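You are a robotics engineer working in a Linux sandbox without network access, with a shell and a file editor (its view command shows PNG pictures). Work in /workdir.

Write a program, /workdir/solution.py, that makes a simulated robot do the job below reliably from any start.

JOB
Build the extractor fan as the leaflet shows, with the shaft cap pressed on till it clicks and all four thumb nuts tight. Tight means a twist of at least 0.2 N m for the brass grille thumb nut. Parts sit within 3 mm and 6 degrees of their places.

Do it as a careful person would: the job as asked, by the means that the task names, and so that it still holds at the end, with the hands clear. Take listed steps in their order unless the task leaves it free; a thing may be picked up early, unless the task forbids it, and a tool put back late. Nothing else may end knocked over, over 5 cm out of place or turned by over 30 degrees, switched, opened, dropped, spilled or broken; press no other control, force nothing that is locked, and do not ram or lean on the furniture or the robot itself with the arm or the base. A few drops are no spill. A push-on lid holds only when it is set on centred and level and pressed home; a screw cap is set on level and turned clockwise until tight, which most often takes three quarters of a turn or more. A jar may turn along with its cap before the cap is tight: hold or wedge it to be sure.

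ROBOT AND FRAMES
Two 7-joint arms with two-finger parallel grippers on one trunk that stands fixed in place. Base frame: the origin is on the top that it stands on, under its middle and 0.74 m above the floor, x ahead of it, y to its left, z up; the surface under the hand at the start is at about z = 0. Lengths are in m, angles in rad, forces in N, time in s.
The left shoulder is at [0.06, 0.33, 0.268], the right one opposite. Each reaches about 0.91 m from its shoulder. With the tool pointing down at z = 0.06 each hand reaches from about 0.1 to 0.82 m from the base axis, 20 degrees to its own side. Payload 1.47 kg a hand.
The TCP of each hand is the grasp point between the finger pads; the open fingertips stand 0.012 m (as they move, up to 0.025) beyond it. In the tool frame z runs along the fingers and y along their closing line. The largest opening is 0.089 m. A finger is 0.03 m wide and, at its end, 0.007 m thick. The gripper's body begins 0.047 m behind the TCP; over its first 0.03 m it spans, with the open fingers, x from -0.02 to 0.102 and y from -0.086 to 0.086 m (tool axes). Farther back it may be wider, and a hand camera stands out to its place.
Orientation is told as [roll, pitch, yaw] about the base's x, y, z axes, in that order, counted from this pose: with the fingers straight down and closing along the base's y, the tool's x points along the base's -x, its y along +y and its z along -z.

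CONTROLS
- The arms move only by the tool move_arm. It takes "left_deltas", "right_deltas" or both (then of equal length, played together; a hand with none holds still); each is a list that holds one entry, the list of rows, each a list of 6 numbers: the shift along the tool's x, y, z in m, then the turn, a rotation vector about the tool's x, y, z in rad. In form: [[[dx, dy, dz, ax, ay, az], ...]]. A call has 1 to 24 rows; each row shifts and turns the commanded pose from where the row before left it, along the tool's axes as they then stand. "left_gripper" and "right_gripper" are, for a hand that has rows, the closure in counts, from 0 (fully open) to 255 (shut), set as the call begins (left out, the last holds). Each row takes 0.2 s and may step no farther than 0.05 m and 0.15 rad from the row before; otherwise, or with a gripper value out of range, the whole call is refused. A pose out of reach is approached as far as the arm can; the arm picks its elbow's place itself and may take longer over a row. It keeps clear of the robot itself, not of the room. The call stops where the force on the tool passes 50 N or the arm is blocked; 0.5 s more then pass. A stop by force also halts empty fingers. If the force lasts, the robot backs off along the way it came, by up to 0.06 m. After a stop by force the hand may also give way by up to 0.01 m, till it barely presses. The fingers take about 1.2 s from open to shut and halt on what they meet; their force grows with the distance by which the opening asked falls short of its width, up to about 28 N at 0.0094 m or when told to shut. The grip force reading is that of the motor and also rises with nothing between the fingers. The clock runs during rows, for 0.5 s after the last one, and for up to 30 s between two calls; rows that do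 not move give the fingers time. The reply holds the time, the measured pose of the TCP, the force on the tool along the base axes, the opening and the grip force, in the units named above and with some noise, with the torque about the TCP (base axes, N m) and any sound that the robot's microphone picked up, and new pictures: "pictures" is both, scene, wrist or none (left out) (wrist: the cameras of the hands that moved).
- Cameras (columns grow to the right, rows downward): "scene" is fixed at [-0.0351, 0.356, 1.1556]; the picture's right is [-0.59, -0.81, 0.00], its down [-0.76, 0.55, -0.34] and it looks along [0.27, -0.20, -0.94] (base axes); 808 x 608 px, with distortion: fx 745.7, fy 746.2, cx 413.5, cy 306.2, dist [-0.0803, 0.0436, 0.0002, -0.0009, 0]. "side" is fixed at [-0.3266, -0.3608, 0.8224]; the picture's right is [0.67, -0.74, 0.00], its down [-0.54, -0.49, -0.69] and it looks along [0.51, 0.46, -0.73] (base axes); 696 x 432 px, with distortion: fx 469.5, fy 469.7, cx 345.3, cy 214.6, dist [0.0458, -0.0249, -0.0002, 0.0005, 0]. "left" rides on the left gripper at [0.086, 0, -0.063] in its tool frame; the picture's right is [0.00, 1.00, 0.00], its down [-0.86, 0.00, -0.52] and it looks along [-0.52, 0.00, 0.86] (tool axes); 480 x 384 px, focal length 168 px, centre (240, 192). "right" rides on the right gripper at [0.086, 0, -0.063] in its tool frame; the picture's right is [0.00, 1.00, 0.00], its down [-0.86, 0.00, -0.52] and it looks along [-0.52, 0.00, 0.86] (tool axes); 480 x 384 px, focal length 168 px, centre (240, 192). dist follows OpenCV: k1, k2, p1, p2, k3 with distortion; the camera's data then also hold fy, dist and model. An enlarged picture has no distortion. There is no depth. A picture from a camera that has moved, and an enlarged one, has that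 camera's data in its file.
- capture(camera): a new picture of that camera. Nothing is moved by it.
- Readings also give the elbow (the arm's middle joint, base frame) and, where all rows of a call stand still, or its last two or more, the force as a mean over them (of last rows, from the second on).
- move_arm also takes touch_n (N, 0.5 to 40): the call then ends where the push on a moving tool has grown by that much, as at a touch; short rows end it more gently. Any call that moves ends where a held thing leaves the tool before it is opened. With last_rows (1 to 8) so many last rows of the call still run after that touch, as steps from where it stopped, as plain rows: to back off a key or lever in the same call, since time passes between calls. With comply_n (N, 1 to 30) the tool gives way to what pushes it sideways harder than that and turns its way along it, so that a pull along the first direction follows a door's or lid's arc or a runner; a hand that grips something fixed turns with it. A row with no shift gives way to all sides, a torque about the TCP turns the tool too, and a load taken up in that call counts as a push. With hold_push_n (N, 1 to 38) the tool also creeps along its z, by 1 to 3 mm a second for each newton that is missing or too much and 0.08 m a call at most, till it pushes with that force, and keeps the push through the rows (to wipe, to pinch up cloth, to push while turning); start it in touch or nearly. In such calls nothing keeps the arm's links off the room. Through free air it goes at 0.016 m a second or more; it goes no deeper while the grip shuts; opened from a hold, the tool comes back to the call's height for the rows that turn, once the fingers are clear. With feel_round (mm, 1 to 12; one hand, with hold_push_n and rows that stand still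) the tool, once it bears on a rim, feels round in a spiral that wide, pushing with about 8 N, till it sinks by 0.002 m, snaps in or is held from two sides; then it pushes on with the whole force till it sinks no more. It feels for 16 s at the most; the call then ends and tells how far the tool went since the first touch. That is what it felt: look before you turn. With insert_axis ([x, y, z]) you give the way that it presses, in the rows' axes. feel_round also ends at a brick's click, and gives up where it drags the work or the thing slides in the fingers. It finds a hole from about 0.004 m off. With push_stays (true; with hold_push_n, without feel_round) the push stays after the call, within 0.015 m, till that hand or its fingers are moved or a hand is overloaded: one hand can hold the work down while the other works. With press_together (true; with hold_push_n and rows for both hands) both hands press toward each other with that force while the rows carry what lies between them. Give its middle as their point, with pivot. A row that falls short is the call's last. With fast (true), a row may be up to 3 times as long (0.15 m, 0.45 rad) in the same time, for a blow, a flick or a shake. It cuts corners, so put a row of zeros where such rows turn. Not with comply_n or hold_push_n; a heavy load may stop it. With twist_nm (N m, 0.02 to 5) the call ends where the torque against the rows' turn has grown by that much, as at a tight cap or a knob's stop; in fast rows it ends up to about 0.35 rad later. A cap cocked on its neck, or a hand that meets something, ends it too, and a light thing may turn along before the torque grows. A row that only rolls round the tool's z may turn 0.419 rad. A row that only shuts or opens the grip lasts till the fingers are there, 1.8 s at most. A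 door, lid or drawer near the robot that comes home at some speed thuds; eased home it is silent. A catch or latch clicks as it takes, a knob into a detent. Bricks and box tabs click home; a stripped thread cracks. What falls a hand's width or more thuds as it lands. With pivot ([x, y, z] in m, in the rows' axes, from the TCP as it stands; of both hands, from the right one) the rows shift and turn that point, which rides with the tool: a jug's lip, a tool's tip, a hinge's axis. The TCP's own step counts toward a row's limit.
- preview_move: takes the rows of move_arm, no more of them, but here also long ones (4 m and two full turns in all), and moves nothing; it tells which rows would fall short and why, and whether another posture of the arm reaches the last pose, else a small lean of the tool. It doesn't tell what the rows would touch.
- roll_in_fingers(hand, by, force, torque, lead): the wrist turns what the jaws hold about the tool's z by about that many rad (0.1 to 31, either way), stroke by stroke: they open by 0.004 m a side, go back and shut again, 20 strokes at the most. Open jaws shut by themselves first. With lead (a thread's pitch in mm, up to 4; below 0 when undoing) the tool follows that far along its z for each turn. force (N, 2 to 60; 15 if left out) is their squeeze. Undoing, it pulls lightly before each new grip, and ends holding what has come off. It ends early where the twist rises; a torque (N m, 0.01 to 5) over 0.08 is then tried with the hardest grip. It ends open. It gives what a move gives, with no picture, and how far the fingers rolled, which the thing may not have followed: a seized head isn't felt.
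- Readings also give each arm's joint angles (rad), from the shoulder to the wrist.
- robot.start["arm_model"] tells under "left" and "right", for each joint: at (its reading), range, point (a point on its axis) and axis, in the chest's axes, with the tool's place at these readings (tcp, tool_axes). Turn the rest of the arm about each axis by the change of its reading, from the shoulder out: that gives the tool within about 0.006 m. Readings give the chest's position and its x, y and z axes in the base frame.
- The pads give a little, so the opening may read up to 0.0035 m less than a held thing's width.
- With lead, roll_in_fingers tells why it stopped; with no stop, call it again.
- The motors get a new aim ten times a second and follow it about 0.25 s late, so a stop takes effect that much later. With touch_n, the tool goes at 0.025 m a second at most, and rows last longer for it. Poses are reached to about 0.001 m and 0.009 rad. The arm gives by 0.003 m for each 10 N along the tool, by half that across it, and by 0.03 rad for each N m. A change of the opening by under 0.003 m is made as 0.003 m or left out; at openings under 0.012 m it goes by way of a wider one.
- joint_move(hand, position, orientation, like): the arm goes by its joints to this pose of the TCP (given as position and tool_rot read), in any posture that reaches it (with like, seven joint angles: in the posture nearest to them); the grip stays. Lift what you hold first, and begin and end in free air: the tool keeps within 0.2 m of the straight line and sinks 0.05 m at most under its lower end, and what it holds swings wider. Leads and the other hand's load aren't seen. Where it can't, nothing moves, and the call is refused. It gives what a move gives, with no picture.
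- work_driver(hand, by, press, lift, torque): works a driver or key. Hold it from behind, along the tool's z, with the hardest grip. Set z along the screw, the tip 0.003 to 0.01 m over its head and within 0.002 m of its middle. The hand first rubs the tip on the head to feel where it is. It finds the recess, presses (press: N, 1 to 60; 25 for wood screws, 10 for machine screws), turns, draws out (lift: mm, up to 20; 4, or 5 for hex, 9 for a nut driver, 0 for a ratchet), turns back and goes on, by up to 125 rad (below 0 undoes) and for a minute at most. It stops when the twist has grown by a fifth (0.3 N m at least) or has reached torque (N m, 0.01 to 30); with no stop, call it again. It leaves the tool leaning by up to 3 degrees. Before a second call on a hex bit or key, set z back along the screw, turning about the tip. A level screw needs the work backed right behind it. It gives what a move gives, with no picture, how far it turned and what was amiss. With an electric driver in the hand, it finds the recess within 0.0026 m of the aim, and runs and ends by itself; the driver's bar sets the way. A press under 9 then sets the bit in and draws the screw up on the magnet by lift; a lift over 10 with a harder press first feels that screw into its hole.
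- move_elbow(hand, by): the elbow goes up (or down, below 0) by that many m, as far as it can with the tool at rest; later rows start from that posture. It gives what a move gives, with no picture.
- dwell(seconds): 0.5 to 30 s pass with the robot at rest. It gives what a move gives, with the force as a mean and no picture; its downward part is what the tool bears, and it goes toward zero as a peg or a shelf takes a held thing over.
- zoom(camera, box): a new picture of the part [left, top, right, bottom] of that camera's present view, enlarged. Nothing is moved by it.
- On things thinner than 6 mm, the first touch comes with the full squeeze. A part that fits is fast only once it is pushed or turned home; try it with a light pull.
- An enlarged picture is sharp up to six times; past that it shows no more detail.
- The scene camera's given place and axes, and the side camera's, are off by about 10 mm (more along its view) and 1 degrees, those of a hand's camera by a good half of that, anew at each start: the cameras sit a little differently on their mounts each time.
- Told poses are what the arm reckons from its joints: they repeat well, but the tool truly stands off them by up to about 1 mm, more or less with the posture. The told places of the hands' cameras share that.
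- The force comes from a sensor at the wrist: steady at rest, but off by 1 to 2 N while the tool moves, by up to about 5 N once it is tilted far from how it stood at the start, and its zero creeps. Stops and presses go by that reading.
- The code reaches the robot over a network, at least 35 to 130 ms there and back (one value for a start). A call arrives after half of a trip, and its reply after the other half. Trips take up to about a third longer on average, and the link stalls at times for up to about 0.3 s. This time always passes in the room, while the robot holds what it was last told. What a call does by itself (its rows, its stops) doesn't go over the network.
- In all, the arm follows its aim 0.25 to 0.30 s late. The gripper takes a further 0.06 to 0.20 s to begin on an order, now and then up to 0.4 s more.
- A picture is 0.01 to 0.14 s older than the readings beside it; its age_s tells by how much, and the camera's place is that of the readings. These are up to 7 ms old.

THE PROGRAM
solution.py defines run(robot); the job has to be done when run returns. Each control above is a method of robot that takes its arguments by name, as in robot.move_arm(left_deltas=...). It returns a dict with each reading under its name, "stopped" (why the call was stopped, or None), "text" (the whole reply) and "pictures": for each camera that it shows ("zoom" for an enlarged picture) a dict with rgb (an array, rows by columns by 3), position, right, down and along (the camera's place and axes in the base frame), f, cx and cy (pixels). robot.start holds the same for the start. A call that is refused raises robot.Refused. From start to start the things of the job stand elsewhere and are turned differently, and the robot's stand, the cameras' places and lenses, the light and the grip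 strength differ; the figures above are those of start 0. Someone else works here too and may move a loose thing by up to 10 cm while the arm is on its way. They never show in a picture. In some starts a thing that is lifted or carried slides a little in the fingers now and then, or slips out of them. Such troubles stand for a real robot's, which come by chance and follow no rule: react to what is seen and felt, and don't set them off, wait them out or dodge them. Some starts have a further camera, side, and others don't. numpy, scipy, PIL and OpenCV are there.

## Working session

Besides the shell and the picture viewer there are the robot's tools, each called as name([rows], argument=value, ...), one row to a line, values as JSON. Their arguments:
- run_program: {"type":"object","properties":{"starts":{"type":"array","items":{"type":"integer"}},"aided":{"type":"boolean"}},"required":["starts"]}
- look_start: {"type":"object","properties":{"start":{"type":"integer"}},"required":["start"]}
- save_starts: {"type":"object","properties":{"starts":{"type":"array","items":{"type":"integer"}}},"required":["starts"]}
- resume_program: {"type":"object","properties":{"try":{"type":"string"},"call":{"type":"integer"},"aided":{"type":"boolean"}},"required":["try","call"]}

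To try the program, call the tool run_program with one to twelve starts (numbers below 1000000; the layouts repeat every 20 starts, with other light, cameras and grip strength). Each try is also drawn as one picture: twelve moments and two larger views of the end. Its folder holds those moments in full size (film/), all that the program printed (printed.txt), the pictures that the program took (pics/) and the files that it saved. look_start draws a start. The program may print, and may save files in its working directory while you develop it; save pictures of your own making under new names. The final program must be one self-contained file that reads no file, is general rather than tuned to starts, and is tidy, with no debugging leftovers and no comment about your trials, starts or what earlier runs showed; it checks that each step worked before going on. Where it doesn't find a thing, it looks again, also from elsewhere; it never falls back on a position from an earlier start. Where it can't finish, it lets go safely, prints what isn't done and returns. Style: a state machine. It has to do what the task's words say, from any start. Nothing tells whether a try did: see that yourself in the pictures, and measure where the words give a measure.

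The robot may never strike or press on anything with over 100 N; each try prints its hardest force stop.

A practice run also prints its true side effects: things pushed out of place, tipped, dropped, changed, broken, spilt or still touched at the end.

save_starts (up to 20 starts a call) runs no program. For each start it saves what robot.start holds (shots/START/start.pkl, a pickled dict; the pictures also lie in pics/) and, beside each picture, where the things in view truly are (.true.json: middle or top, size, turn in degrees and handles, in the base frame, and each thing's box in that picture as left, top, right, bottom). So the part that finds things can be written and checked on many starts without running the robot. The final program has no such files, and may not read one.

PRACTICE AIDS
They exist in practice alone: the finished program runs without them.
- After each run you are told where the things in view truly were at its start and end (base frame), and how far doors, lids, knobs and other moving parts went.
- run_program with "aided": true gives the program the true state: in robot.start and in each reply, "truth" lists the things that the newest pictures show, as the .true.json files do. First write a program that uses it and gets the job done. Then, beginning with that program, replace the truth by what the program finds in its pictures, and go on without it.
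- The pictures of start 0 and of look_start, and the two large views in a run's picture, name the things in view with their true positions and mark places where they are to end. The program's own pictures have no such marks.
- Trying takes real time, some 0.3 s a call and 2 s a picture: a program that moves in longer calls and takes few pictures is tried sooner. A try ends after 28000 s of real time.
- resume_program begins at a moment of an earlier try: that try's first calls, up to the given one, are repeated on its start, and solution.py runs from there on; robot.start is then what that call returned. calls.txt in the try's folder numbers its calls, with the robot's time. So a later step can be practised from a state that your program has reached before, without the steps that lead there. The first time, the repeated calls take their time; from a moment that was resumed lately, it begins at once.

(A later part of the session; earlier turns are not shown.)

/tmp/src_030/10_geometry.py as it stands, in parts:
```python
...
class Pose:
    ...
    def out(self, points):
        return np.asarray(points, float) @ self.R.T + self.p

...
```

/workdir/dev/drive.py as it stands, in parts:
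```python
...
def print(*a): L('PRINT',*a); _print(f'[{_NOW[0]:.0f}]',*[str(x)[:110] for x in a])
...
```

run_program(starts=[4000,4001,4002,4005,4006,4009,4012,4013,4015,4016,4017,4019])

```text
start 4000: the program ran to its end; ended at 1338 s after 952 calls; force stops 0; side effects: none; picture: runs/030_start4000/film.png
truly, at the start (base frame, m): red draft flap middle [0.405, 0.37, 0.02], turned -90.0 degrees; fan motor middle [0.399, 0.61, 0.045], turned -29.0 degrees; yellow impeller middle [0.41, 0.06, 0.022], turned -90.0 degrees; white fan grille middle [0.38, -0.09, 0.019], turned -90.0 degrees; rubber grommet middle [0.302, 0.359, 0.015], turned -55.0 degrees; cream spacer sleeve middle [0.26, 0.44, 0.045], turned -90.0 degrees; rubber grommet middle [0.101, 0.087, 0.006], turned -125.0 degrees; cream spacer sleeve middle [0.19, 0.44, 0.045], turned -90.0 degrees; rubber grommet middle [0.461, 0.268, 0.015], turned 124.0 degrees; cream spacer sleeve middle [0.26, -0.02, 0.045], turned -90.0 degrees; rubber grommet middle [0.148, 0.084, 0.015], turned 80.0 degrees; cream spacer sleeve middle [0.19, -0.02, 0.045], turned -90.0 degrees; green shaft cap middle [0.193, -0.29, 0.008], turned 93.0 degrees; brass grille thumb nut middle [0.048, 0.534, 0.007], turned -87.0 degrees; brass grille thumb nut middle [0.107, 0.478, 0.007], turned 152.0 degrees; brass grille thumb nut middle [0.237, -0.068, 0.016], turned -54.0 degrees
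truly, at the end (base frame, m): red draft flap middle [0.281, 0.209, 0.03], turned -91.0 degrees; fan motor middle [0.28, 0.21, 0.082], turned -1.0 degrees; yellow impeller middle [0.28, 0.209, 0.1], turned -91.0 degrees; white fan grille middle [0.281, 0.21, 0.143], turned -91.0 degrees; rubber grommet middle [0.222, 0.152, 0.051], turned -63.0 degrees; cream spacer sleeve middle [0.223, 0.269, 0.097], turned -90.0 degrees; rubber grommet middle [0.224, 0.268, 0.051], turned 0.0 degrees; cream spacer sleeve middle [0.337, 0.151, 0.097], turned -94.0 degrees; rubber grommet middle [0.337, 0.151, 0.051], turned 102.0 degrees; cream spacer sleeve middle [0.339, 0.266, 0.097], turned -92.0 degrees; rubber grommet middle [0.339, 0.266, 0.051], turned 73.0 degrees; cream spacer sleeve middle [0.221, 0.153, 0.097], turned -91.0 degrees; green shaft cap middle [0.28, 0.21, 0.121], turned 91.0 degrees; brass grille thumb nut middle [0.223, 0.269, 0.145], turned -59.0 degrees; brass grille thumb nut middle [0.337, 0.151, 0.145], turned 132.0 degrees; brass grille thumb nut middle [0.339, 0.267, 0.145], turned -77.0 degrees
[1338] The fan is built.
real 4442 sim 1338.0

start 4001: the program ran to its end; ended at 1387 s after 942 calls; force stops 0; side effects: none; picture: runs/030_start4001/film.png
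truly, at the start (base frame, m): red draft flap middle [0.405, 0.37, 0.02], turned -90.0 degrees; fan motor middle [0.465, 0.524, 0.047], turned -105.0 degrees; yellow impeller middle [0.41, 0.06, 0.022], turned -90.0 degrees; white fan grille middle [0.389, -0.127, 0.019], turned -74.0 degrees; rubber grommet middle [0.31, 0.42, 0.015], turned 83.0 degrees; cream spacer sleeve middle [0.26, 0.44, 0.045], turned -90.0 degrees; rubber grommet middle [0.211, 0.402, 0.015], turned -69.0 degrees; cream spacer sleeve middle [0.19, 0.44, 0.045], turned -90.0 degrees; rubber grommet middle [0.271, 0.389, 0.015], turned 132.0 degrees; cream spacer sleeve middle [0.26, -0.02, 0.045], turned -90.0 degrees; rubber grommet middle [0.254, 0.014, 0.015], turned 112.0 degrees; cream spacer sleeve middle [0.19, -0.02, 0.045], turned -90.0 degrees; green shaft cap middle [0.224, -0.213, 0.008], turned -180.0 degrees; brass grille thumb nut middle [0.106, 0.579, 0.007], turned -58.0 degrees; brass grille thumb nut middle [0.131, 0.449, 0.007], turned -13.0 degrees; brass grille thumb nut middle [0.222, -0.163, 0.016], turned 133.0 degrees
truly, at the end (base frame, m): red draft flap middle [0.28, 0.209, 0.03], turned -90.0 degrees; fan motor middle [0.281, 0.21, 0.082], turned -91.0 degrees; yellow impeller middle [0.281, 0.21, 0.1], turned -82.0 degrees; white fan grille middle [0.281, 0.209, 0.143], turned -1.0 degrees; rubber grommet middle [0.339, 0.267, 0.051], turned 96.0 degrees; cream spacer sleeve middle [0.223, 0.269, 0.097], turned -158.0 degrees; rubber grommet middle [0.338, 0.151, 0.051], turned -62.0 degrees; cream spacer sleeve middle [0.337, 0.151, 0.097], turned -91.0 degrees; rubber grommet middle [0.222, 0.152, 0.051], turned 55.0 degrees; cream spacer sleeve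 middle [0.222, 0.153, 0.097], turned -93.0 degrees; rubber grommet middle [0.223, 0.268, 0.051], turned -139.0 degrees; cream spacer sleeve middle [0.34, 0.267, 0.097], turned -89.0 degrees; green shaft cap middle [0.281, 0.21, 0.121], turned 180.0 degrees; brass grille thumb nut middle [0.339, 0.267, 0.145], turned -87.0 degrees; brass grille thumb nut middle [0.223, 0.268, 0.145], turned 29.0 degrees; brass grille thumb nut middle [0.222, 0.152, 0.145], turned 45.0 degrees
[1387] The fan is built.
real 4147 sim 1386.6

start 4002: the program ran to its end; ended at 1290 s after 889 calls; force stops 0; side effects: none; picture: runs/030_start4002/film.png
truly, at the start (base frame, m): red draft flap middle [0.455, 0.22, 0.02], turned -90.0 degrees; fan motor middle [0.337, 0.449, 0.047], turned -114.0 degrees; yellow impeller middle [0.473, -0.139, 0.022], turned 97.0 degrees; white fan grille middle [0.463, -0.319, 0.019], turned -20.0 degrees; rubber grommet middle [0.326, 0.26, 0.015], turned 105.0 degrees; cream spacer sleeve middle [0.31, 0.29, 0.045], turned -90.0 degrees; rubber grommet middle [0.196, 0.267, 0.015], turned 121.0 degrees; cream spacer sleeve middle [0.24, 0.29, 0.045], turned -90.0 degrees; rubber grommet middle [0.366, -0.074, 0.015], turned 149.0 degrees; cream spacer sleeve middle [0.31, -0.17, 0.045], turned -90.0 degrees; rubber grommet middle [0.137, 0.223, 0.006], turned 113.0 degrees; cream spacer sleeve middle [0.24, -0.17, 0.045], turned -90.0 degrees; green shaft cap middle [0.293, -0.325, 0.017], turned 61.0 degrees; brass grille thumb nut middle [0.239, 0.325, 0.016], turned 176.0 degrees; brass grille thumb nut middle [0.208, 0.429, 0.016], turned 72.0 degrees; brass grille thumb nut middle [0.293, -0.286, 0.016], turned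 5.0 degrees
truly, at the end (base frame, m): red draft flap middle [0.331, 0.06, 0.03], turned -91.0 degrees; fan motor middle [0.33, 0.059, 0.082], turned -91.0 degrees; yellow impeller middle [0.331, 0.06, 0.1], turned 94.0 degrees; white fan grille middle [0.33, 0.06, 0.143], turned -1.0 degrees; rubber grommet middle [0.271, 0.003, 0.051], turned 91.0 degrees; cream spacer sleeve middle [0.273, 0.119, 0.097], turned -95.0 degrees; rubber grommet middle [0.273, 0.119, 0.051], turned 70.0 degrees; cream spacer sleeve middle [0.386, 0.001, 0.097], turned -93.0 degrees; rubber grommet middle [0.389, 0.116, 0.051], turned 142.0 degrees; cream spacer sleeve middle [0.389, 0.117, 0.097], turned -33.0 degrees; rubber grommet middle [0.386, 0.0, 0.051], turned 122.0 degrees; cream spacer sleeve middle [0.271, 0.003, 0.097], turned -93.0 degrees; green shaft cap middle [0.33, 0.059, 0.121], turned 60.0 degrees; brass grille thumb nut middle [0.273, 0.119, 0.145], turned 154.0 degrees; brass grille thumb nut middle [0.387, 0.001, 0.145], turned -9.0 degrees; brass grille thumb nut middle [0.389, 0.117, 0.145], turned 50.0 degrees
[1290] The fan is built.
real 4311 sim 1289.9

start 4005: the program ran to its end; ended at 1238 s after 904 calls; force stops 0; side effects: none; picture: runs/030_start4005/film.png
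truly, at the start (base frame, m): red draft flap middle [0.455, 0.27, 0.02], turned -90.0 degrees; fan motor middle [0.537, 0.415, 0.045], turned 17.0 degrees; yellow impeller middle [0.46, -0.04, 0.022], turned -90.0 degrees; white fan grille middle [0.507, -0.199, 0.019], turned -84.0 degrees; rubber grommet middle [0.498, 0.193, 0.015], turned 139.0 degrees; cream spacer sleeve middle [0.31, 0.34, 0.045], turned -90.0 degrees; rubber grommet middle [0.182, 0.251, 0.006], turned -15.0 degrees; cream spacer sleeve middle [0.24, 0.34, 0.045], turned -90.0 degrees; rubber grommet middle [0.342, -0.055, 0.015], turned -70.0 degrees; cream spacer sleeve middle [0.31, -0.12, 0.045], turned -90.0 degrees; rubber grommet middle [0.249, -0.079, 0.015], turned 40.0 degrees; cream spacer sleeve middle [0.24, -0.12, 0.045], turned -90.0 degrees; green shaft cap middle [0.316, -0.33, 0.008], turned 20.0 degrees; brass grille thumb nut middle [0.169, 0.338, 0.007], turned -174.0 degrees; brass grille thumb nut middle [0.312, 0.514, 0.007], turned 149.0 degrees; brass grille thumb nut middle [0.318, -0.262, 0.016], turned 119.0 degrees
truly, at the end (base frame, m): red draft flap middle [0.33, 0.109, 0.03], turned -92.0 degrees; fan motor middle [0.331, 0.109, 0.082], turned -1.0 degrees; yellow impeller middle [0.331, 0.109, 0.1], turned -91.0 degrees; white fan grille middle [0.329, 0.109, 0.143], turned -91.0 degrees; rubber grommet middle [0.389, 0.166, 0.051], turned 144.0 degrees; cream spacer sleeve middle [0.273, 0.168, 0.097], turned -95.0 degrees; rubber grommet middle [0.388, 0.05, 0.051], turned -27.0 degrees; cream spacer sleeve middle [0.387, 0.05, 0.097], turned -96.0 degrees; rubber grommet middle [0.272, 0.053, 0.051], turned -85.0 degrees; cream spacer sleeve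 middle [0.389, 0.167, 0.097], turned -59.0 degrees; rubber grommet middle [0.273, 0.169, 0.051], turned 34.0 degrees; cream spacer sleeve middle [0.272, 0.053, 0.097], turned -100.0 degrees; green shaft cap middle [0.331, 0.109, 0.121], turned 12.0 degrees; brass grille thumb nut middle [0.387, 0.05, 0.145], turned 146.0 degrees; brass grille thumb nut middle [0.271, 0.052, 0.145], turned 132.0 degrees; brass grille thumb nut middle [0.389, 0.166, 0.145], turned 152.0 degrees
[1238] The fan is built.
real 4005 sim 1238.2

start 4006: the program ran to its end; ended at 1370 s after 957 calls; force stops 0; side effects: none; picture: runs/030_start4006/film.png
truly, at the start (base frame, m): red draft flap middle [0.405, 0.27, 0.02], turned -90.0 degrees; fan motor middle [0.447, 0.445, 0.047], turned -121.0 degrees; yellow impeller middle [0.41, -0.04, 0.022], turned -90.0 degrees; white fan grille middle [0.431, -0.192, 0.019], turned 89.0 degrees; rubber grommet middle [0.312, 0.287, 0.015], turned 163.0 degrees; cream spacer sleeve middle [0.26, 0.34, 0.045], turned -90.0 degrees; rubber grommet middle [0.048, 0.229, 0.006], turned -38.0 degrees; cream spacer sleeve middle [0.19, 0.34, 0.045], turned -90.0 degrees; rubber grommet middle [0.33, -0.092, 0.015], turned 93.0 degrees; cream spacer sleeve middle [0.26, -0.12, 0.045], turned -90.0 degrees; rubber grommet middle [0.146, -0.033, 0.015], turned -14.0 degrees; cream spacer sleeve middle [0.19, -0.12, 0.045], turned -90.0 degrees; green shaft cap middle [0.266, -0.321, 0.009], turned -1.0 degrees; brass grille thumb nut middle [0.229, 0.458, 0.016], turned -118.0 degrees; brass grille thumb nut middle [0.18, 0.481, 0.016], turned 21.0 degrees; brass grille thumb nut middle [0.26, -0.2, 0.016], turned -90.0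 degrees
truly, at the end (base frame, m): red draft flap middle [0.281, 0.109, 0.03], turned -91.0 degrees; fan motor middle [0.281, 0.109, 0.082], turned -91.0 degrees; yellow impeller middle [0.281, 0.109, 0.1], turned -91.0 degrees; white fan grille middle [0.28, 0.11, 0.143], turned 89.0 degrees; rubber grommet middle [0.339, 0.166, 0.051], turned 161.0 degrees; cream spacer sleeve middle [0.223, 0.169, 0.097], turned -91.0 degrees; rubber grommet middle [0.337, 0.05, 0.051], turned -33.0 degrees; cream spacer sleeve middle [0.338, 0.051, 0.097], turned -91.0 degrees; rubber grommet middle [0.223, 0.168, 0.051], turned 97.0 degrees; cream spacer sleeve middle [0.339, 0.167, 0.097], turned -13.0 degrees; rubber grommet middle [0.222, 0.052, 0.051], turned -24.0 degrees; cream spacer sleeve middle [0.222, 0.053, 0.097], turned -90.0 degrees; green shaft cap middle [0.281, 0.109, 0.121], turned 112.0 degrees; brass grille thumb nut middle [0.222, 0.052, 0.145], turned -133.0 degrees; brass grille thumb nut middle [0.223, 0.168, 0.145], turned 1.0 degrees; brass grille thumb nut middle [0.339, 0.167, 0.145], turned -13.0 degrees
[1370] The fan is built.
real 4105 sim 1369.7

start 4009: the program ran to its end; ended at 1402 s after 1089 calls; force stops 0; side effects: none; picture: runs/030_start4009/film.png
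truly, at the start (base frame, m): red draft flap middle [0.377, 0.33, 0.02], turned -176.0 degrees; fan motor middle [0.391, 0.47, 0.047], turned 97.0 degrees; yellow impeller middle [0.41, -0.04, 0.022], turned -90.0 degrees; white fan grille middle [0.415, -0.229, 0.019], turned 123.0 degrees; rubber grommet middle [0.464, 0.172, 0.015], turned 177.0 degrees; cream spacer sleeve middle [0.26, 0.34, 0.045], turned -90.0 degrees; rubber grommet middle [0.227, 0.26, 0.015], turned 18.0 degrees; cream spacer sleeve middle [0.19, 0.34, 0.045], turned -90.0 degrees; rubber grommet middle [0.435, 0.057, 0.015], turned 100.0 degrees; cream spacer sleeve middle [0.26, -0.12, 0.045], turned -90.0 degrees; rubber grommet middle [0.1, -0.069, 0.006], turned 27.0 degrees; cream spacer sleeve middle [0.19, -0.12, 0.045], turned -90.0 degrees; green shaft cap middle [0.244, -0.37, 0.008], turned 173.0 degrees; brass grille thumb nut middle [0.199, 0.468, 0.016], turned 107.0 degrees; brass grille thumb nut middle [0.254, 0.435, 0.016], turned 87.0 degrees; brass grille thumb nut middle [0.249, -0.289, 0.012], turned 22.0 degrees
truly, at the end (base frame, m): red draft flap middle [0.281, 0.109, 0.03], turned 90.0 degrees; fan motor middle [0.28, 0.11, 0.082], turned 89.0 degrees; yellow impeller middle [0.28, 0.11, 0.1], turned -82.0 degrees; white fan grille middle [0.28, 0.109, 0.143], turned 89.0 degrees; rubber grommet middle [0.222, 0.052, 0.051], turned 174.0 degrees; cream spacer sleeve middle [0.223, 0.168, 0.097], turned 0.0 degrees; rubber grommet middle [0.338, 0.051, 0.051], turned 13.0 degrees; cream spacer sleeve middle [0.337, 0.051, 0.097], turned -89.0 degrees; rubber grommet middle [0.339, 0.166, 0.051], turned 102.0 degrees; cream spacer sleeve middle [0.338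, 0.166, 0.097], turned -90.0 degrees; rubber grommet middle [0.223, 0.168, 0.051], turned -13.0 degrees; cream spacer sleeve middle [0.222, 0.051, 0.097], turned -90.0 degrees; green shaft cap middle [0.28, 0.11, 0.121], turned 171.0 degrees; brass grille thumb nut middle [0.222, 0.052, 0.145], turned 87.0 degrees; brass grille thumb nut middle [0.339, 0.167, 0.145], turned 83.0 degrees; brass grille thumb nut middle [0.223, 0.168, 0.145], turned 67.0 degrees
[1402] The fan is built.
real 4615 sim 1402.1

start 4012: the program ran to its end; ended at 1256 s after 840 calls; force stops 0; side effects: none; picture: runs/030_start4012/film.png
truly, at the start (base frame, m): red draft flap middle [0.455, 0.32, 0.02], turned -90.0 degrees; fan motor middle [0.521, 0.504, 0.047], turned -2.0 degrees; yellow impeller middle [0.46, 0.01, 0.022], turned -90.0 degrees; white fan grille middle [0.459, -0.164, 0.019], turned -72.0 degrees; rubber grommet middle [0.374, 0.324, 0.015], turned -94.0 degrees; cream spacer sleeve middle [0.31, 0.39, 0.045], turned -90.0 degrees; rubber grommet middle [0.226, 0.291, 0.015], turned 125.0 degrees; cream spacer sleeve middle [0.24, 0.39, 0.045], turned -90.0 degrees; rubber grommet middle [0.323, -0.027, 0.015], turned -13.0 degrees; cream spacer sleeve middle [0.31, -0.07, 0.045], turned -90.0 degrees; rubber grommet middle [0.101, 0.031, 0.006], turned 91.0 degrees; cream spacer sleeve middle [0.24, -0.07, 0.045], turned -90.0 degrees; green shaft cap middle [0.298, -0.211, 0.017], turned -171.0 degrees; brass grille thumb nut middle [0.186, 0.511, 0.009], turned -24.0 degrees; brass grille thumb nut middle [0.3, -0.124, 0.016], turned 31.0 degrees; brass grille thumb nut middle [0.251, -0.206, 0.016], turned -113.0 degrees
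truly, at the end (base frame, m): red draft flap middle [0.33, 0.161, 0.03], turned -90.0 degrees; fan motor middle [0.332, 0.16, 0.082], turned 0.0 degrees; yellow impeller middle [0.332, 0.16, 0.1], turned -89.0 degrees; white fan grille middle [0.331, 0.161, 0.143], turned 0.0 degrees; rubber grommet middle [0.389, 0.219, 0.051], turned -101.0 degrees; cream spacer sleeve middle [0.272, 0.218, 0.097], turned 3.0 degrees; rubber grommet middle [0.273, 0.218, 0.051], turned 103.0 degrees; cream spacer sleeve middle [0.389, 0.102, 0.097], turned -87.0 degrees; rubber grommet middle [0.273, 0.102, 0.051], turned -15.0 degrees; cream spacer sleeve middle [0.389, 0.219, 0.097], turned -92.0 degrees; rubber grommet middle [0.389, 0.102, 0.051], turned 127.0 degrees; cream spacer sleeve middle [0.273, 0.102, 0.097], turned -62.0 degrees; green shaft cap middle [0.332, 0.16, 0.121], turned -169.0 degrees; brass grille thumb nut middle [0.389, 0.103, 0.145], turned -75.0 degrees; brass grille thumb nut middle [0.272, 0.218, 0.145], turned -39.0 degrees; brass grille thumb nut middle [0.388, 0.219, 0.145], turned 9.0 degrees
[1256] The fan is built.
real 3794 sim 1256.3

start 4013: the program ran to its end; ended at 1243 s after 896 calls; force stops 0; side effects: none; picture: runs/030_start4013/film.png
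truly, at the start (base frame, m): red draft flap middle [0.405, 0.17, 0.02], turned -90.0 degrees; fan motor middle [0.439, 0.336, 0.047], turned 102.0 degrees; yellow impeller middle [0.41, -0.14, 0.022], turned -90.0 degrees; white fan grille middle [0.38, -0.29, 0.019], turned -90.0 degrees; rubber grommet middle [0.286, 0.209, 0.015], turned -25.0 degrees; cream spacer sleeve middle [0.26, 0.24, 0.045], turned -90.0 degrees; rubber grommet middle [0.196, 0.178, 0.015], turned 11.0 degrees; cream spacer sleeve middle [0.19, 0.24, 0.045], turned -90.0 degrees; rubber grommet middle [0.425, -0.057, 0.015], turned -145.0 degrees; cream spacer sleeve middle [0.26, -0.22, 0.045], turned -90.0 degrees; rubber grommet middle [0.251, -0.19, 0.015], turned -10.0 degrees; cream spacer sleeve middle [0.19, -0.22, 0.045], turned -90.0 degrees; green shaft cap middle [0.251, -0.335, 0.017], turned -2.0 degrees; brass grille thumb nut middle [0.205, 0.371, 0.016], turned -11.0 degrees; brass grille thumb nut middle [0.224, 0.298, 0.016], turned 35.0 degrees; brass grille thumb nut middle [0.23, -0.299, 0.016], turned -5.0 degrees
truly, at the end (base frame, m): red draft flap middle [0.28, 0.009, 0.03], turned -90.0 degrees; fan motor middle [0.281, 0.009, 0.082], turned 89.0 degrees; yellow impeller middle [0.281, 0.009, 0.1], turned -91.0 degrees; white fan grille middle [0.28, 0.01, 0.143], turned -91.0 degrees; rubber grommet middle [0.221, -0.048, 0.051], turned -35.0 degrees; cream spacer sleeve middle [0.221, -0.047, 0.097], turned -89.0 degrees; rubber grommet middle [0.223, 0.068, 0.051], turned 6.0 degrees; cream spacer sleeve middle [0.337, -0.049, 0.097], turned -91.0 degrees; rubber grommet middle [0.339, 0.066, 0.051], turned -148.0 degrees; cream spacer sleeve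 middle [0.339, 0.067, 0.097], turned -90.0 degrees; rubber grommet middle [0.338, -0.049, 0.051], turned -11.0 degrees; cream spacer sleeve middle [0.223, 0.069, 0.097], turned -88.0 degrees; green shaft cap middle [0.281, 0.009, 0.121], turned -3.0 degrees; brass grille thumb nut middle [0.223, 0.068, 0.145], turned -25.0 degrees; brass grille thumb nut middle [0.221, -0.048, 0.145], turned 1.0 degrees; brass grille thumb nut middle [0.339, 0.067, 0.145], turned -23.0 degrees
[1243] The fan is built.
real 3991 sim 1242.6

start 4015: the program ran to its end; ended at 1231 s after 893 calls; force stops 0; side effects: none; picture: runs/030_start4015/film.png
truly, at the start (base frame, m): red draft flap middle [0.455, 0.22, 0.02], turned -90.0 degrees; fan motor middle [0.465, 0.393, 0.047], turned 18.0 degrees; yellow impeller middle [0.46, -0.09, 0.022], turned -90.0 degrees; white fan grille middle [0.444, -0.284, 0.019], turned -116.0 degrees; rubber grommet middle [0.492, 0.06, 0.015], turned 153.0 degrees; cream spacer sleeve middle [0.31, 0.29, 0.045], turned -90.0 degrees; rubber grommet middle [0.181, 0.214, 0.006], turned -36.0 degrees; cream spacer sleeve middle [0.24, 0.29, 0.045], turned -90.0 degrees; rubber grommet middle [0.506, -0.012, 0.015], turned 14.0 degrees; cream spacer sleeve middle [0.31, -0.17, 0.045], turned -90.0 degrees; rubber grommet middle [0.18, -0.149, 0.006], turned -102.0 degrees; cream spacer sleeve middle [0.24, -0.17, 0.045], turned -90.0 degrees; green shaft cap middle [0.306, -0.322, 0.017], turned -144.0 degrees; brass grille thumb nut middle [0.285, 0.422, 0.016], turned -137.0 degrees; brass grille thumb nut middle [0.198, 0.43, 0.016], turned -72.0 degrees; brass grille thumb nut middle [0.22, -0.382, 0.007], turned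 100.0 degrees
truly, at the end (base frame, m): red draft flap middle [0.331, 0.06, 0.03], turned -91.0 degrees; fan motor middle [0.332, 0.06, 0.082], turned 0.0 degrees; yellow impeller middle [0.332, 0.059, 0.1], turned -90.0 degrees; white fan grille middle [0.331, 0.06, 0.143], turned -90.0 degrees; rubber grommet middle [0.389, 0.117, 0.051], turned 165.0 degrees; cream spacer sleeve middle [0.273, 0.118, 0.097], turned -93.0 degrees; rubber grommet middle [0.389, 0.002, 0.051], turned -44.0 degrees; cream spacer sleeve middle [0.388, 0.001, 0.097], turned -93.0 degrees; rubber grommet middle [0.272, 0.002, 0.051], turned 13.0 degrees; cream spacer sleeve middle [0.389, 0.118, 0.097], turned -89.0 degrees; rubber grommet middle [0.273, 0.118, 0.051], turned -110.0 degrees; cream spacer sleeve middle [0.272, 0.002, 0.097], turned -87.0 degrees; green shaft cap middle [0.332, 0.06, 0.121], turned -146.0 degrees; brass grille thumb nut middle [0.389, 0.117, 0.145], turned -148.0 degrees; brass grille thumb nut middle [0.273, 0.118, 0.145], turned -94.0 degrees; brass grille thumb nut middle [0.388, 0.001, 0.145], turned 79.0 degrees
[1231] The fan is built.
real 4037 sim 1230.6

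start 4016: the program ran to its end; ended at 1343 s after 941 calls; force stops 0; side effects: none; picture: runs/030_start4016/film.png
truly, at the start (base frame, m): red draft flap middle [0.455, 0.32, 0.02], turned -90.0 degrees; fan motor middle [0.534, 0.495, 0.045], turned 131.0 degrees; yellow impeller middle [0.46, 0.01, 0.022], turned -90.0 degrees; white fan grille middle [0.427, -0.176, 0.019], turned -93.0 degrees; rubber grommet middle [0.382, 0.331, 0.015], turned -67.0 degrees; cream spacer sleeve middle [0.31, 0.39, 0.045], turned -90.0 degrees; rubber grommet middle [0.172, 0.04, 0.006], turned 156.0 degrees; cream spacer sleeve middle [0.24, 0.39, 0.045], turned -90.0 degrees; rubber grommet middle [0.315, -0.039, 0.015], turned 71.0 degrees; cream spacer sleeve middle [0.31, -0.07, 0.045], turned -90.0 degrees; rubber grommet middle [0.287, -0.007, 0.015], turned 11.0 degrees; cream spacer sleeve middle [0.24, -0.07, 0.045], turned -90.0 degrees; green shaft cap middle [0.224, -0.318, 0.008], turned -98.0 degrees; brass grille thumb nut middle [0.311, 0.439, 0.016], turned 105.0 degrees; brass grille thumb nut middle [0.224, 0.548, 0.016], turned 26.0 degrees; brass grille thumb nut middle [0.301, -0.197, 0.016], turned 138.0 degrees
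truly, at the end (base frame, m): red draft flap middle [0.331, 0.16, 0.03], turned -94.0 degrees; fan motor middle [0.33, 0.16, 0.082], turned 180.0 degrees; yellow impeller middle [0.331, 0.16, 0.1], turned -90.0 degrees; white fan grille middle [0.331, 0.161, 0.143], turned -90.0 degrees; rubber grommet middle [0.389, 0.218, 0.051], turned -59.0 degrees; cream spacer sleeve middle [0.272, 0.103, 0.097], turned -86.0 degrees; rubber grommet middle [0.273, 0.218, 0.051], turned -141.0 degrees; cream spacer sleeve middle [0.388, 0.102, 0.097], turned -87.0 degrees; rubber grommet middle [0.389, 0.101, 0.051], turned 83.0 degrees; cream spacer sleeve middle [0.388, 0.218, 0.097], turned -83.0 degrees; rubber grommet middle [0.273, 0.102, 0.051], turned -5.0 degrees; cream spacer sleeve middle [0.273, 0.218, 0.097], turned -81.0 degrees; green shaft cap middle [0.33, 0.16, 0.121], turned -98.0 degrees; brass grille thumb nut middle [0.389, 0.218, 0.145], turned 92.0 degrees; brass grille thumb nut middle [0.272, 0.102, 0.145], turned 11.0 degrees; brass grille thumb nut middle [0.273, 0.218, 0.145], turned 105.0 degrees
[1343] The fan is built.
real 4414 sim 1342.6

start 4017: the program ran to its end; ended at 1298 s after 952 calls; force stops 0; side effects: none; picture: runs/030_start4017/film.png
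truly, at the start (base frame, m): red draft flap middle [0.405, 0.32, 0.02], turned -90.0 degrees; fan motor middle [0.378, 0.569, 0.043], turned 155.0 degrees; yellow impeller middle [0.41, 0.01, 0.022], turned -90.0 degrees; white fan grille middle [0.424, -0.145, 0.019], turned 175.0 degrees; rubber grommet middle [0.429, 0.095, 0.015], turned 159.0 degrees; cream spacer sleeve middle [0.26, 0.39, 0.045], turned -90.0 degrees; rubber grommet middle [0.167, 0.315, 0.015], turned -20.0 degrees; cream spacer sleeve middle [0.19, 0.39, 0.045], turned -90.0 degrees; rubber grommet middle [0.301, 0.341, 0.015], turned -166.0 degrees; cream spacer sleeve middle [0.26, -0.07, 0.045], turned -90.0 degrees; rubber grommet middle [0.097, 0.016, 0.006], turned 138.0 degrees; cream spacer sleeve middle [0.19, -0.07, 0.045], turned -90.0 degrees; green shaft cap middle [0.238, -0.131, 0.017], turned 2.0 degrees; brass grille thumb nut middle [0.198, 0.534, 0.016], turned -153.0 degrees; brass grille thumb nut middle [0.147, 0.407, 0.016], turned -12.0 degrees; brass grille thumb nut middle [0.239, -0.284, 0.007], turned 66.0 degrees
truly, at the end (base frame, m): red draft flap middle [0.28, 0.159, 0.03], turned -91.0 degrees; fan motor middle [0.28, 0.159, 0.082], turned 180.0 degrees; yellow impeller middle [0.28, 0.159, 0.1], turned -90.0 degrees; white fan grille middle [0.281, 0.16, 0.143], turned 179.0 degrees; rubber grommet middle [0.34, 0.217, 0.051], turned 153.0 degrees; cream spacer sleeve middle [0.223, 0.219, 0.097], turned -90.0 degrees; rubber grommet middle [0.338, 0.101, 0.051], turned 7.0 degrees; cream spacer sleeve middle [0.338, 0.102, 0.097], turned -116.0 degrees; rubber grommet middle [0.223, 0.102, 0.051], turned -146.0 degrees; cream spacer sleeve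 middle [0.338, 0.217, 0.097], turned -119.0 degrees; rubber grommet middle [0.224, 0.218, 0.051], turned 120.0 degrees; cream spacer sleeve middle [0.222, 0.102, 0.097], turned -95.0 degrees; green shaft cap middle [0.28, 0.159, 0.121], turned -58.0 degrees; brass grille thumb nut middle [0.339, 0.217, 0.145], turned -179.0 degrees; brass grille thumb nut middle [0.338, 0.101, 0.145], turned -36.0 degrees; brass grille thumb nut middle [0.223, 0.218, 0.145], turned -9.0 degrees
[1298] The fan is built.
real 4603 sim 1298.0

start 4019: the program ran to its end; ended at 1239 s after 870 calls; force stops 0; side effects: none; picture: runs/030_start4019/film.png
truly, at the start (base frame, m): red draft flap middle [0.455, 0.22, 0.02], turned -90.0 degrees; fan motor middle [0.431, 0.39, 0.047], turned 56.0 degrees; yellow impeller middle [0.46, -0.09, 0.022], turned -90.0 degrees; white fan grille middle [0.434, -0.289, 0.019], turned -175.0 degrees; rubber grommet middle [0.339, 0.246, 0.015], turned -85.0 degrees; cream spacer sleeve middle [0.31, 0.29, 0.045], turned -90.0 degrees; rubber grommet middle [0.137, 0.19, 0.006], turned 170.0 degrees; cream spacer sleeve middle [0.24, 0.29, 0.045], turned -90.0 degrees; rubber grommet middle [0.485, -0.01, 0.015], turned -100.0 degrees; cream spacer sleeve middle [0.31, -0.17, 0.045], turned -90.0 degrees; rubber grommet middle [0.116, -0.058, 0.006], turned -25.0 degrees; cream spacer sleeve middle [0.24, -0.17, 0.045], turned -90.0 degrees; green shaft cap middle [0.311, -0.32, 0.017], turned -30.0 degrees; brass grille thumb nut middle [0.237, 0.327, 0.016], turned -45.0 degrees; brass grille thumb nut middle [0.198, 0.396, 0.016], turned -177.0 degrees; brass grille thumb nut middle [0.282, -0.253, 0.016], turned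 79.0 degrees
truly, at the end (base frame, m): red draft flap middle [0.33, 0.059, 0.03], turned -91.0 degrees; fan motor middle [0.331, 0.06, 0.082], turned 89.0 degrees; yellow impeller middle [0.331, 0.06, 0.1], turned -91.0 degrees; white fan grille middle [0.33, 0.061, 0.143], turned 179.0 degrees; rubber grommet middle [0.271, 0.004, 0.051], turned -96.0 degrees; cream spacer sleeve middle [0.273, 0.119, 0.097], turned -95.0 degrees; rubber grommet middle [0.387, 0.001, 0.051], turned 167.0 degrees; cream spacer sleeve middle [0.387, 0.002, 0.097], turned -97.0 degrees; rubber grommet middle [0.389, 0.118, 0.051], turned -101.0 degrees; cream spacer sleeve middle [0.388, 0.118, 0.097], turned -89.0 degrees; rubber grommet middle [0.273, 0.119, 0.051], turned -39.0 degrees; cream spacer sleeve middle [0.271, 0.003, 0.097], turned -88.0 degrees; green shaft cap middle [0.331, 0.06, 0.121], turned -32.0 degrees; brass grille thumb nut middle [0.271, 0.003, 0.145], turned -58.0 degrees; brass grille thumb nut middle [0.387, 0.001, 0.145], turned 157.0 degrees; brass grille thumb nut middle [0.389, 0.117, 0.145], turned 58.0 degrees
[1239] The fan is built.
real 4013 sim 1238.9
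```

```bash
cd /workdir; ls runs/030_start4000 runs/030_start4000/film | head -40; for d in runs/030_*; do echo $d $(grep -c '== screw' $d/log.txt) $(grep -c '== press' $d/log.txt) snaps $(grep -c snap $d/log.txt) $(grep -c 'left the tool' $d/log.txt) $(grep -c '== set_down' $d/log.txt) $(grep -c '== drag' $d/log.txt) $(grep -c REFUSED $d/log.txt) $(grep -ci 'thud\|crack' $d/log.txt) T $(python3 - $d <<'P'
import sys,re
last=None;out=[]
for l in open(sys.argv[1]+'/log.txt'):
    if ' twist ' in l and '->' in l: last=float(l.split('->')[1])
    if '== check' in l and last is not None: out.append(round(last,2)); last=None
print(*out)
P
); done
```

```text
runs/030_start4000:
calls.txt
film
film.png
log.txt
pics
printed.txt
rec.pkl
solution.py

runs/030_start4000/film:
00_0s.png
01_49s.png
02_84s.png
03_140s.png
04_219s.png
05_303s.png
06_464s.png
07_606s.png
08_759s.png
09_934s.png
10_1094s.png
11_1338s.png
runs/030_start4000 4 1 snaps 1 0 0 0 0 0 T 0.31 0.25 0.3 0.34
runs/030_start4001 4 1 snaps 1 0 2 0 0 0 T 0.36 0.33 0.38 0.35
runs/030_start4002 4 2 snaps 1 0 0 0 0 0 T 0.32 0.3 0.3 0.3
runs/030_start4005 4 2 snaps 1 0 1 0 0 0 T 0.27 0.39 0.32 0.33
runs/030_start4006 4 2 snaps 1 0 2 0 0 0 T 0.32 0.33 0.39 0.32
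runs/030_start4009 4 1 snaps 1 0 1 0 0 0 T 0.35 0.3 0.36 0.33
runs/030_start4012 4 2 snaps 1 0 1 0 0 0 T 0.31 0.32 0.3 0.33
runs/030_start4013 4 2 snaps 1 0 0 0 0 0 T 0.31 0.38 0.32 0.39
runs/030_start4015 4 2 snaps 1 0 0 0 0 0 T 0.39 0.35 0.33 0.39
runs/030_start4016 4 2 snaps 1 0 0 0 0 0 T 0.29 0.33 0.28 0.32
runs/030_start4017 4 2 snaps 1 0 2 0 0 0 T 0.35 0.33 0.36 0.33
runs/030_start4019 4 2 snaps 1 0 0 0 4 0 T 0.35 0.3 0.39 0.46
```

View /workdir/runs/030_start4009/film.png

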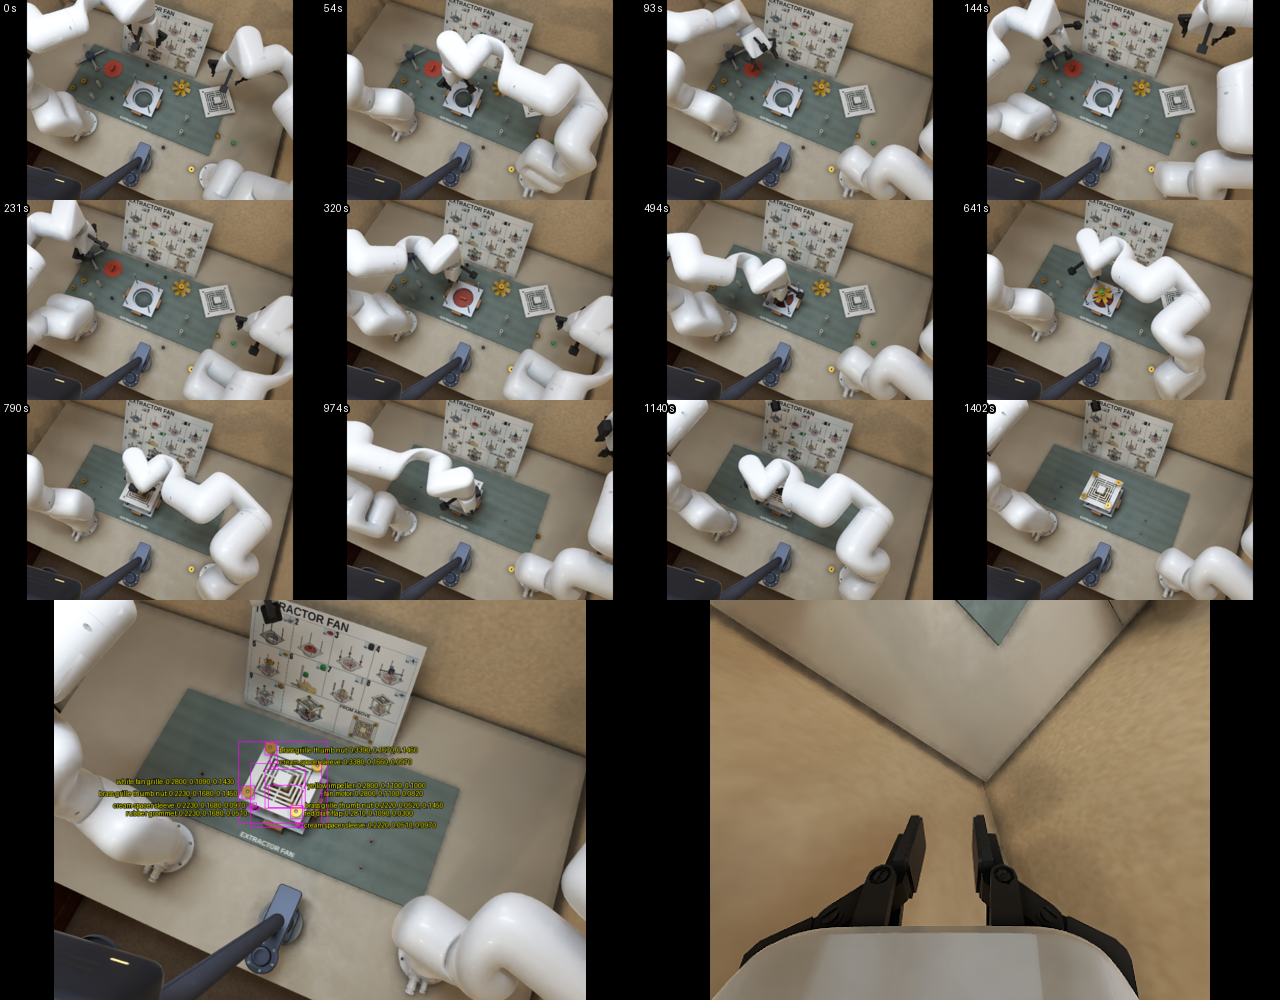

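```bash
cd /workdir && cat src/10_geometry.py; 
```

```text
# ---------------------------------------------------------------- geometry

X, Y, Z = np.eye(3)
TOOL_DOWN = np.diag([-1.0, 1.0, -1.0])
norm = np.linalg.norm


def vec(*v):
    return np.array(v, float)


def unit(v):
    return v / np.maximum(norm(v, axis=-1, keepdims=True), 1e-12)


def flat(v):
    return v * (1, 1, 0)


def heading(a):
    return vec(np.cos(a), np.sin(a), 0)


def angle(a, b):
    return float(np.arccos(np.clip(unit(a) @ unit(b), -1, 1)))


def wrap(a, period=2 * np.pi):
    return (a + period / 2) % period - period / 2


def around(count):
    return np.arange(count) * 2 * np.pi / count


def turn(v):
    """The rotation matrix of a rotation vector."""
    return cv2.Rodrigues(np.asarray(v, float))[0]


def turn_of(R):
    """The rotation vector of a rotation matrix."""
    return Rotation.from_matrix(R).as_rotvec()


def tipping(a, b):
    """The rotation vector of the shortest turn from direction a to direction b."""
    axis = np.cross(a, b)
    if norm(axis) < 1e-9:
        axis = np.cross(a, X if abs(a[0]) < 0.9 else Y)
    return unit(axis) * angle(a, b)


class Pose:
    """A place p and axes R (columns)."""

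    def __init__(self, p=(0, 0, 0), R=np.eye(3)):
        self.p, self.R = np.array(p, float), np.array(R, float)

    def __matmul__(self, other):
        return Pose(self.out(other.p), self.R @ other.R)

    def inv(self):
        return Pose(-self.p @ self.R, self.R.T)

    def out(self, points):
        return np.asarray(points, float) @ self.R.T + self.p

    def into(self, points):
        return (np.asarray(points, float) - self.p) @ self.R

    def shifted(self, d):
        return Pose(self.p + d, self.R)

    def turned(self, v, about=None):
        about = self.p if about is None else about
        return Pose(about + turn(v) @ (self.p - about), turn(v) @ self.R)

    def towards(self, other, share):
        step = turn_of(other.R @ self.R.T)
        return Pose(self.p + share * (other.p - self.p), turn(share * step) @ self.R)

    def turn_to(self, other):
        return float(norm(turn_of(self.R.T @ other.R)))

    @property
    def axis(self):
        return self.R[:, 2]

    @property
    def yaw(self):
        return float(np.arctan2(self.R[1, 0], self.R[0, 0]))

    @property
    def tilt(self):
        return angle(self.axis, Z)


def upright(p, yaw=0.0):
    return Pose(p, turn(Z * yaw))


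def pointing_down(yaw, pitch=0.0):
    """Tool axes with the fingers down; a positive pitch lifts the camera's side."""
    return turn(Z * yaw) @ turn(Y * pitch) @ TOOL_DOWN


# ---------------------------------------------------------------- solids
# Each solid gives its edges as seen from an eye (rows of point and tangent), tells which
# points it hides from that eye, and gives the distance of points from it.

def ring(centre, r, step, u=X, v=Y):
    a = around(int(np.clip(2 * np.pi * r / step, 12, 160)))[:, None]
    return np.hstack([centre + r * (np.cos(a) * u + np.sin(a) * v), np.cos(a) * v - np.sin(a) * u])


def line(a, b, step):
    n = int(min(norm(b - a) / step, 60))
    t = ((np.arange(n) + 0.5) / max(n, 1))[:, None]
    return np.hstack([a + t * (b - a), np.tile(unit(b - a), (n, 1))])


def crossing(o, d, r):
    """The range of t over which o + t d lies within r of the origin; empty if it never does."""
    a = (d ** 2).sum(-1) + 1e-15
    b = (d * o).sum(-1) / a
    half = np.sqrt(np.maximum(b * b - ((o ** 2).sum(-1) - r ** 2) / a, 0))
    return np.maximum(-b - half, 0), np.minimum(half - b, 1)


def beyond(excess):
    """The signed distance from a solid, given how far a point lies past each of its bounds."""
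    return norm(np.maximum(excess, 0), axis=-1) + np.minimum(excess.max(-1), 0)


class Cylinder:
    def __init__(self, diameter, z0, z1, at=(0, 0), rims=(True, True)):
        self.r, self.ends, self.rims = diameter / 2, vec(z0, z1), list(rims)
        self.c = vec(at[0], at[1], 0)
        self.points = np.vstack([ring(self.c + Z * z, self.r, 0.004)[:, :3] for z in self.ends])

    def edges(self, eye, step):
        found = [ring(self.c + Z * z, self.r, step) for z in self.ends[self.rims]]
        d = flat(eye - self.c)
        for sign in (-1, 1) if norm(d) > 1.05 * self.r else ():
            a = np.arctan2(d[1], d[0]) + sign * np.arccos(self.r / norm(d))
            foot = self.c + self.r * heading(a)
            found.append(line(foot + Z * self.ends[0], foot + Z * self.ends[1], step))
        return found

    def hides(self, eye, points, grow):
        o, d = eye - self.c, points - eye
        first, last = crossing(o[:2], d[:, :2], self.r + grow)
        t = (self.ends + (-grow, grow) - o[2])[:, None] / (d[:, 2] + 1e-15)
        return np.maximum(first, t.min(0)) < np.minimum(last, t.max(0))

    def distance(self, points):
        radial = norm((points - self.c)[:, :2], axis=1) - self.r
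        axial = np.maximum(self.ends[0] - points[:, 2], points[:, 2] - self.ends[1])
        return beyond(np.stack([radial, axial], 1))


class Box:
    def __init__(self, low, high, frame=Pose()):
        self.ends, self.frame = np.sort([low, high], axis=0), frame
        corners = frame.out(list(itertools.product(*self.ends.T)))
        self.lines = [(corners[i], corners[i | bit]) for i in range(8) for bit in (1, 2, 4)
                      if not i & bit]
        self.points = np.vstack([corners] + [e[:, :3] for e in self.edges(None, 0.006)])

    def edges(self, eye, step):
        return [line(a, b, step) for a, b in self.lines]

    def hides(self, eye, points, grow):
        d = (points - eye) @ self.frame.R + 1e-15
        t = (self.ends + [[-grow], [grow]] - self.frame.into(eye))[:, None] / d
        return np.maximum(t.min(0).max(1), 0) < np.minimum(t.max(0).min(1), 1)

    def distance(self, points):
        local = self.frame.into(points)
        return beyond(np.maximum(self.ends[0] - local, local - self.ends[1]))


class Dome:
    """A flattened ball on the part's axis."""

    def __init__(self, diameter, z, rise):
        self.c, self.size = Z * z, vec(diameter / 2, diameter / 2, rise)
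        self.points = vec(self.c + Z * rise)

    def edges(self, eye, step):
        o = (eye - self.c) / self.size
        axes = turn(tipping(Z, o)).T
        rim = ring(o / (o @ o), np.sqrt(1 - 1 / (o @ o)), step / self.size[0], axes[0], axes[1])
        return [np.hstack([self.c + rim[:, :3] * self.size, unit(rim[:, 3:] * self.size)])]

    def hides(self, eye, points, grow):
        size = self.size + grow
        return np.less(*crossing((eye - self.c) / size, (points - eye) / size, 1))

    def distance(self, points):
        d = points - self.c
        return norm(d, axis=1) * (1 - 1 / (norm(d / self.size, axis=1) + 1e-9))


class Mouth:
    """The rim of a hole: an edge that hides nothing."""

    def __init__(self, diameter, z, at=(0, 0)):
        self.c, self.r = vec(at[0], at[1], z), diameter / 2
        self.points = np.zeros((0, 3))

    def edges(self, eye, step):
        return [ring(self.c, self.r, step)]

    def hides(self, eye, points, grow):
        return np.zeros(len(points), bool)

    def distance(self, points):
        return np.ones(len(points))


class Squashed:
    """A solid that is narrowed along its y."""

    def __init__(self, solid, share):
        self.solid, self.scale = solid, vec(1, share, 1)
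        self.points = solid.points * self.scale

    def edges(self, eye, step):
        return [np.hstack([e[:, :3] * self.scale, unit(e[:, 3:] * self.scale)])
                for e in self.solid.edges(eye / self.scale, step)]

    def hides(self, eye, points, grow):
        return self.solid.hides(eye / self.scale, points / self.scale, grow)

    def distance(self, points):
        return self.solid.distance(points / self.scale)


class Balls:
    def __init__(self, centres, radii):
        self.centres, self.radii = centres, radii
        self.points = np.vstack([centres + radii[:, None] * d for d in (X, Y, Z, -X, -Y, -Z)])

    def hides(self, eye, points, grow):
        o = (eye - self.centres)[:, None]
        return np.less(*crossing(o, points - eye, self.radii[:, None] + grow)).any(0)

    def distance(self, points):
        return (cdist(points, self.centres) - self.radii).min(1)


class Shape:
    """Solids that form one rigid body."""

    def __init__(self, *solids):
        self.solids = solids
        self.points = np.vstack([s.points for s in solids])
        self.centre = (self.points.min(0) + self.points.max(0)) / 2
        self.radius = norm(self.points - self.centre, axis=1).max()

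    def edges(self, eye, step):
        return np.vstack([e for s in self.solids for e in s.edges(eye, step)])

    def hides(self, eye, points, grow=0.0):
        return np.any([s.hides(eye, points, grow) for s in self.solids], axis=0)

    def distance(self, points):
        return np.min([s.distance(points) for s in self.solids], axis=0)


class Thing:
    """A shape at a pose; kind is set if it is one of the fan's parts."""

    def __init__(self, shape, pose=Pose(), kind=None):
        self.shape, self.pose, self.kind = shape, pose, kind
        self.middle = pose.out(shape.centre)

    def at(self, pose):
        return Thing(self.shape, pose, self.kind)

    def points(self):
        return self.pose.out(self.shape.points)

    @property
    def foot(self):
        return self.points[:, 2].min()

    def hides(self, eye, points, grow=0.0):
        """Which of the points it hides from the eye."""
        hidden = np.less(*crossing(eye - self.middle, points - eye, self.shape.radius + grow))
        if hidden.any():
            into = self.pose.into
            hidden[hidden] = self.shape.hides(into(eye), into(points[hidden]), grow)
        return hidden

    def room(self, points, radii=0.0, enough=0.03):
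        """The distance to the nearest of some points or balls, or enough if it is more."""
        radii = np.broadcast_to(radii, len(points))
        near = norm(points - self.middle, axis=1) < self.shape.radius + radii + enough
        if not near.any():
            return enough
        return min(enough, (self.shape.distance(self.pose.into(points[near])) - radii[near]).min())

    def gap(self, other, enough=0.03):
        """The distance to another thing, or enough if it is more."""
        if norm(self.middle - other.middle) > self.shape.radius + other.shape.radius + enough:
            return enough
        return min(self.room(other.points, 0, enough), other.room(self.points, 0, enough))


def least_gap(things, others, enough=0.03):
    return min((a.gap(b, enough) for a in things for b in others), default=enough)
```

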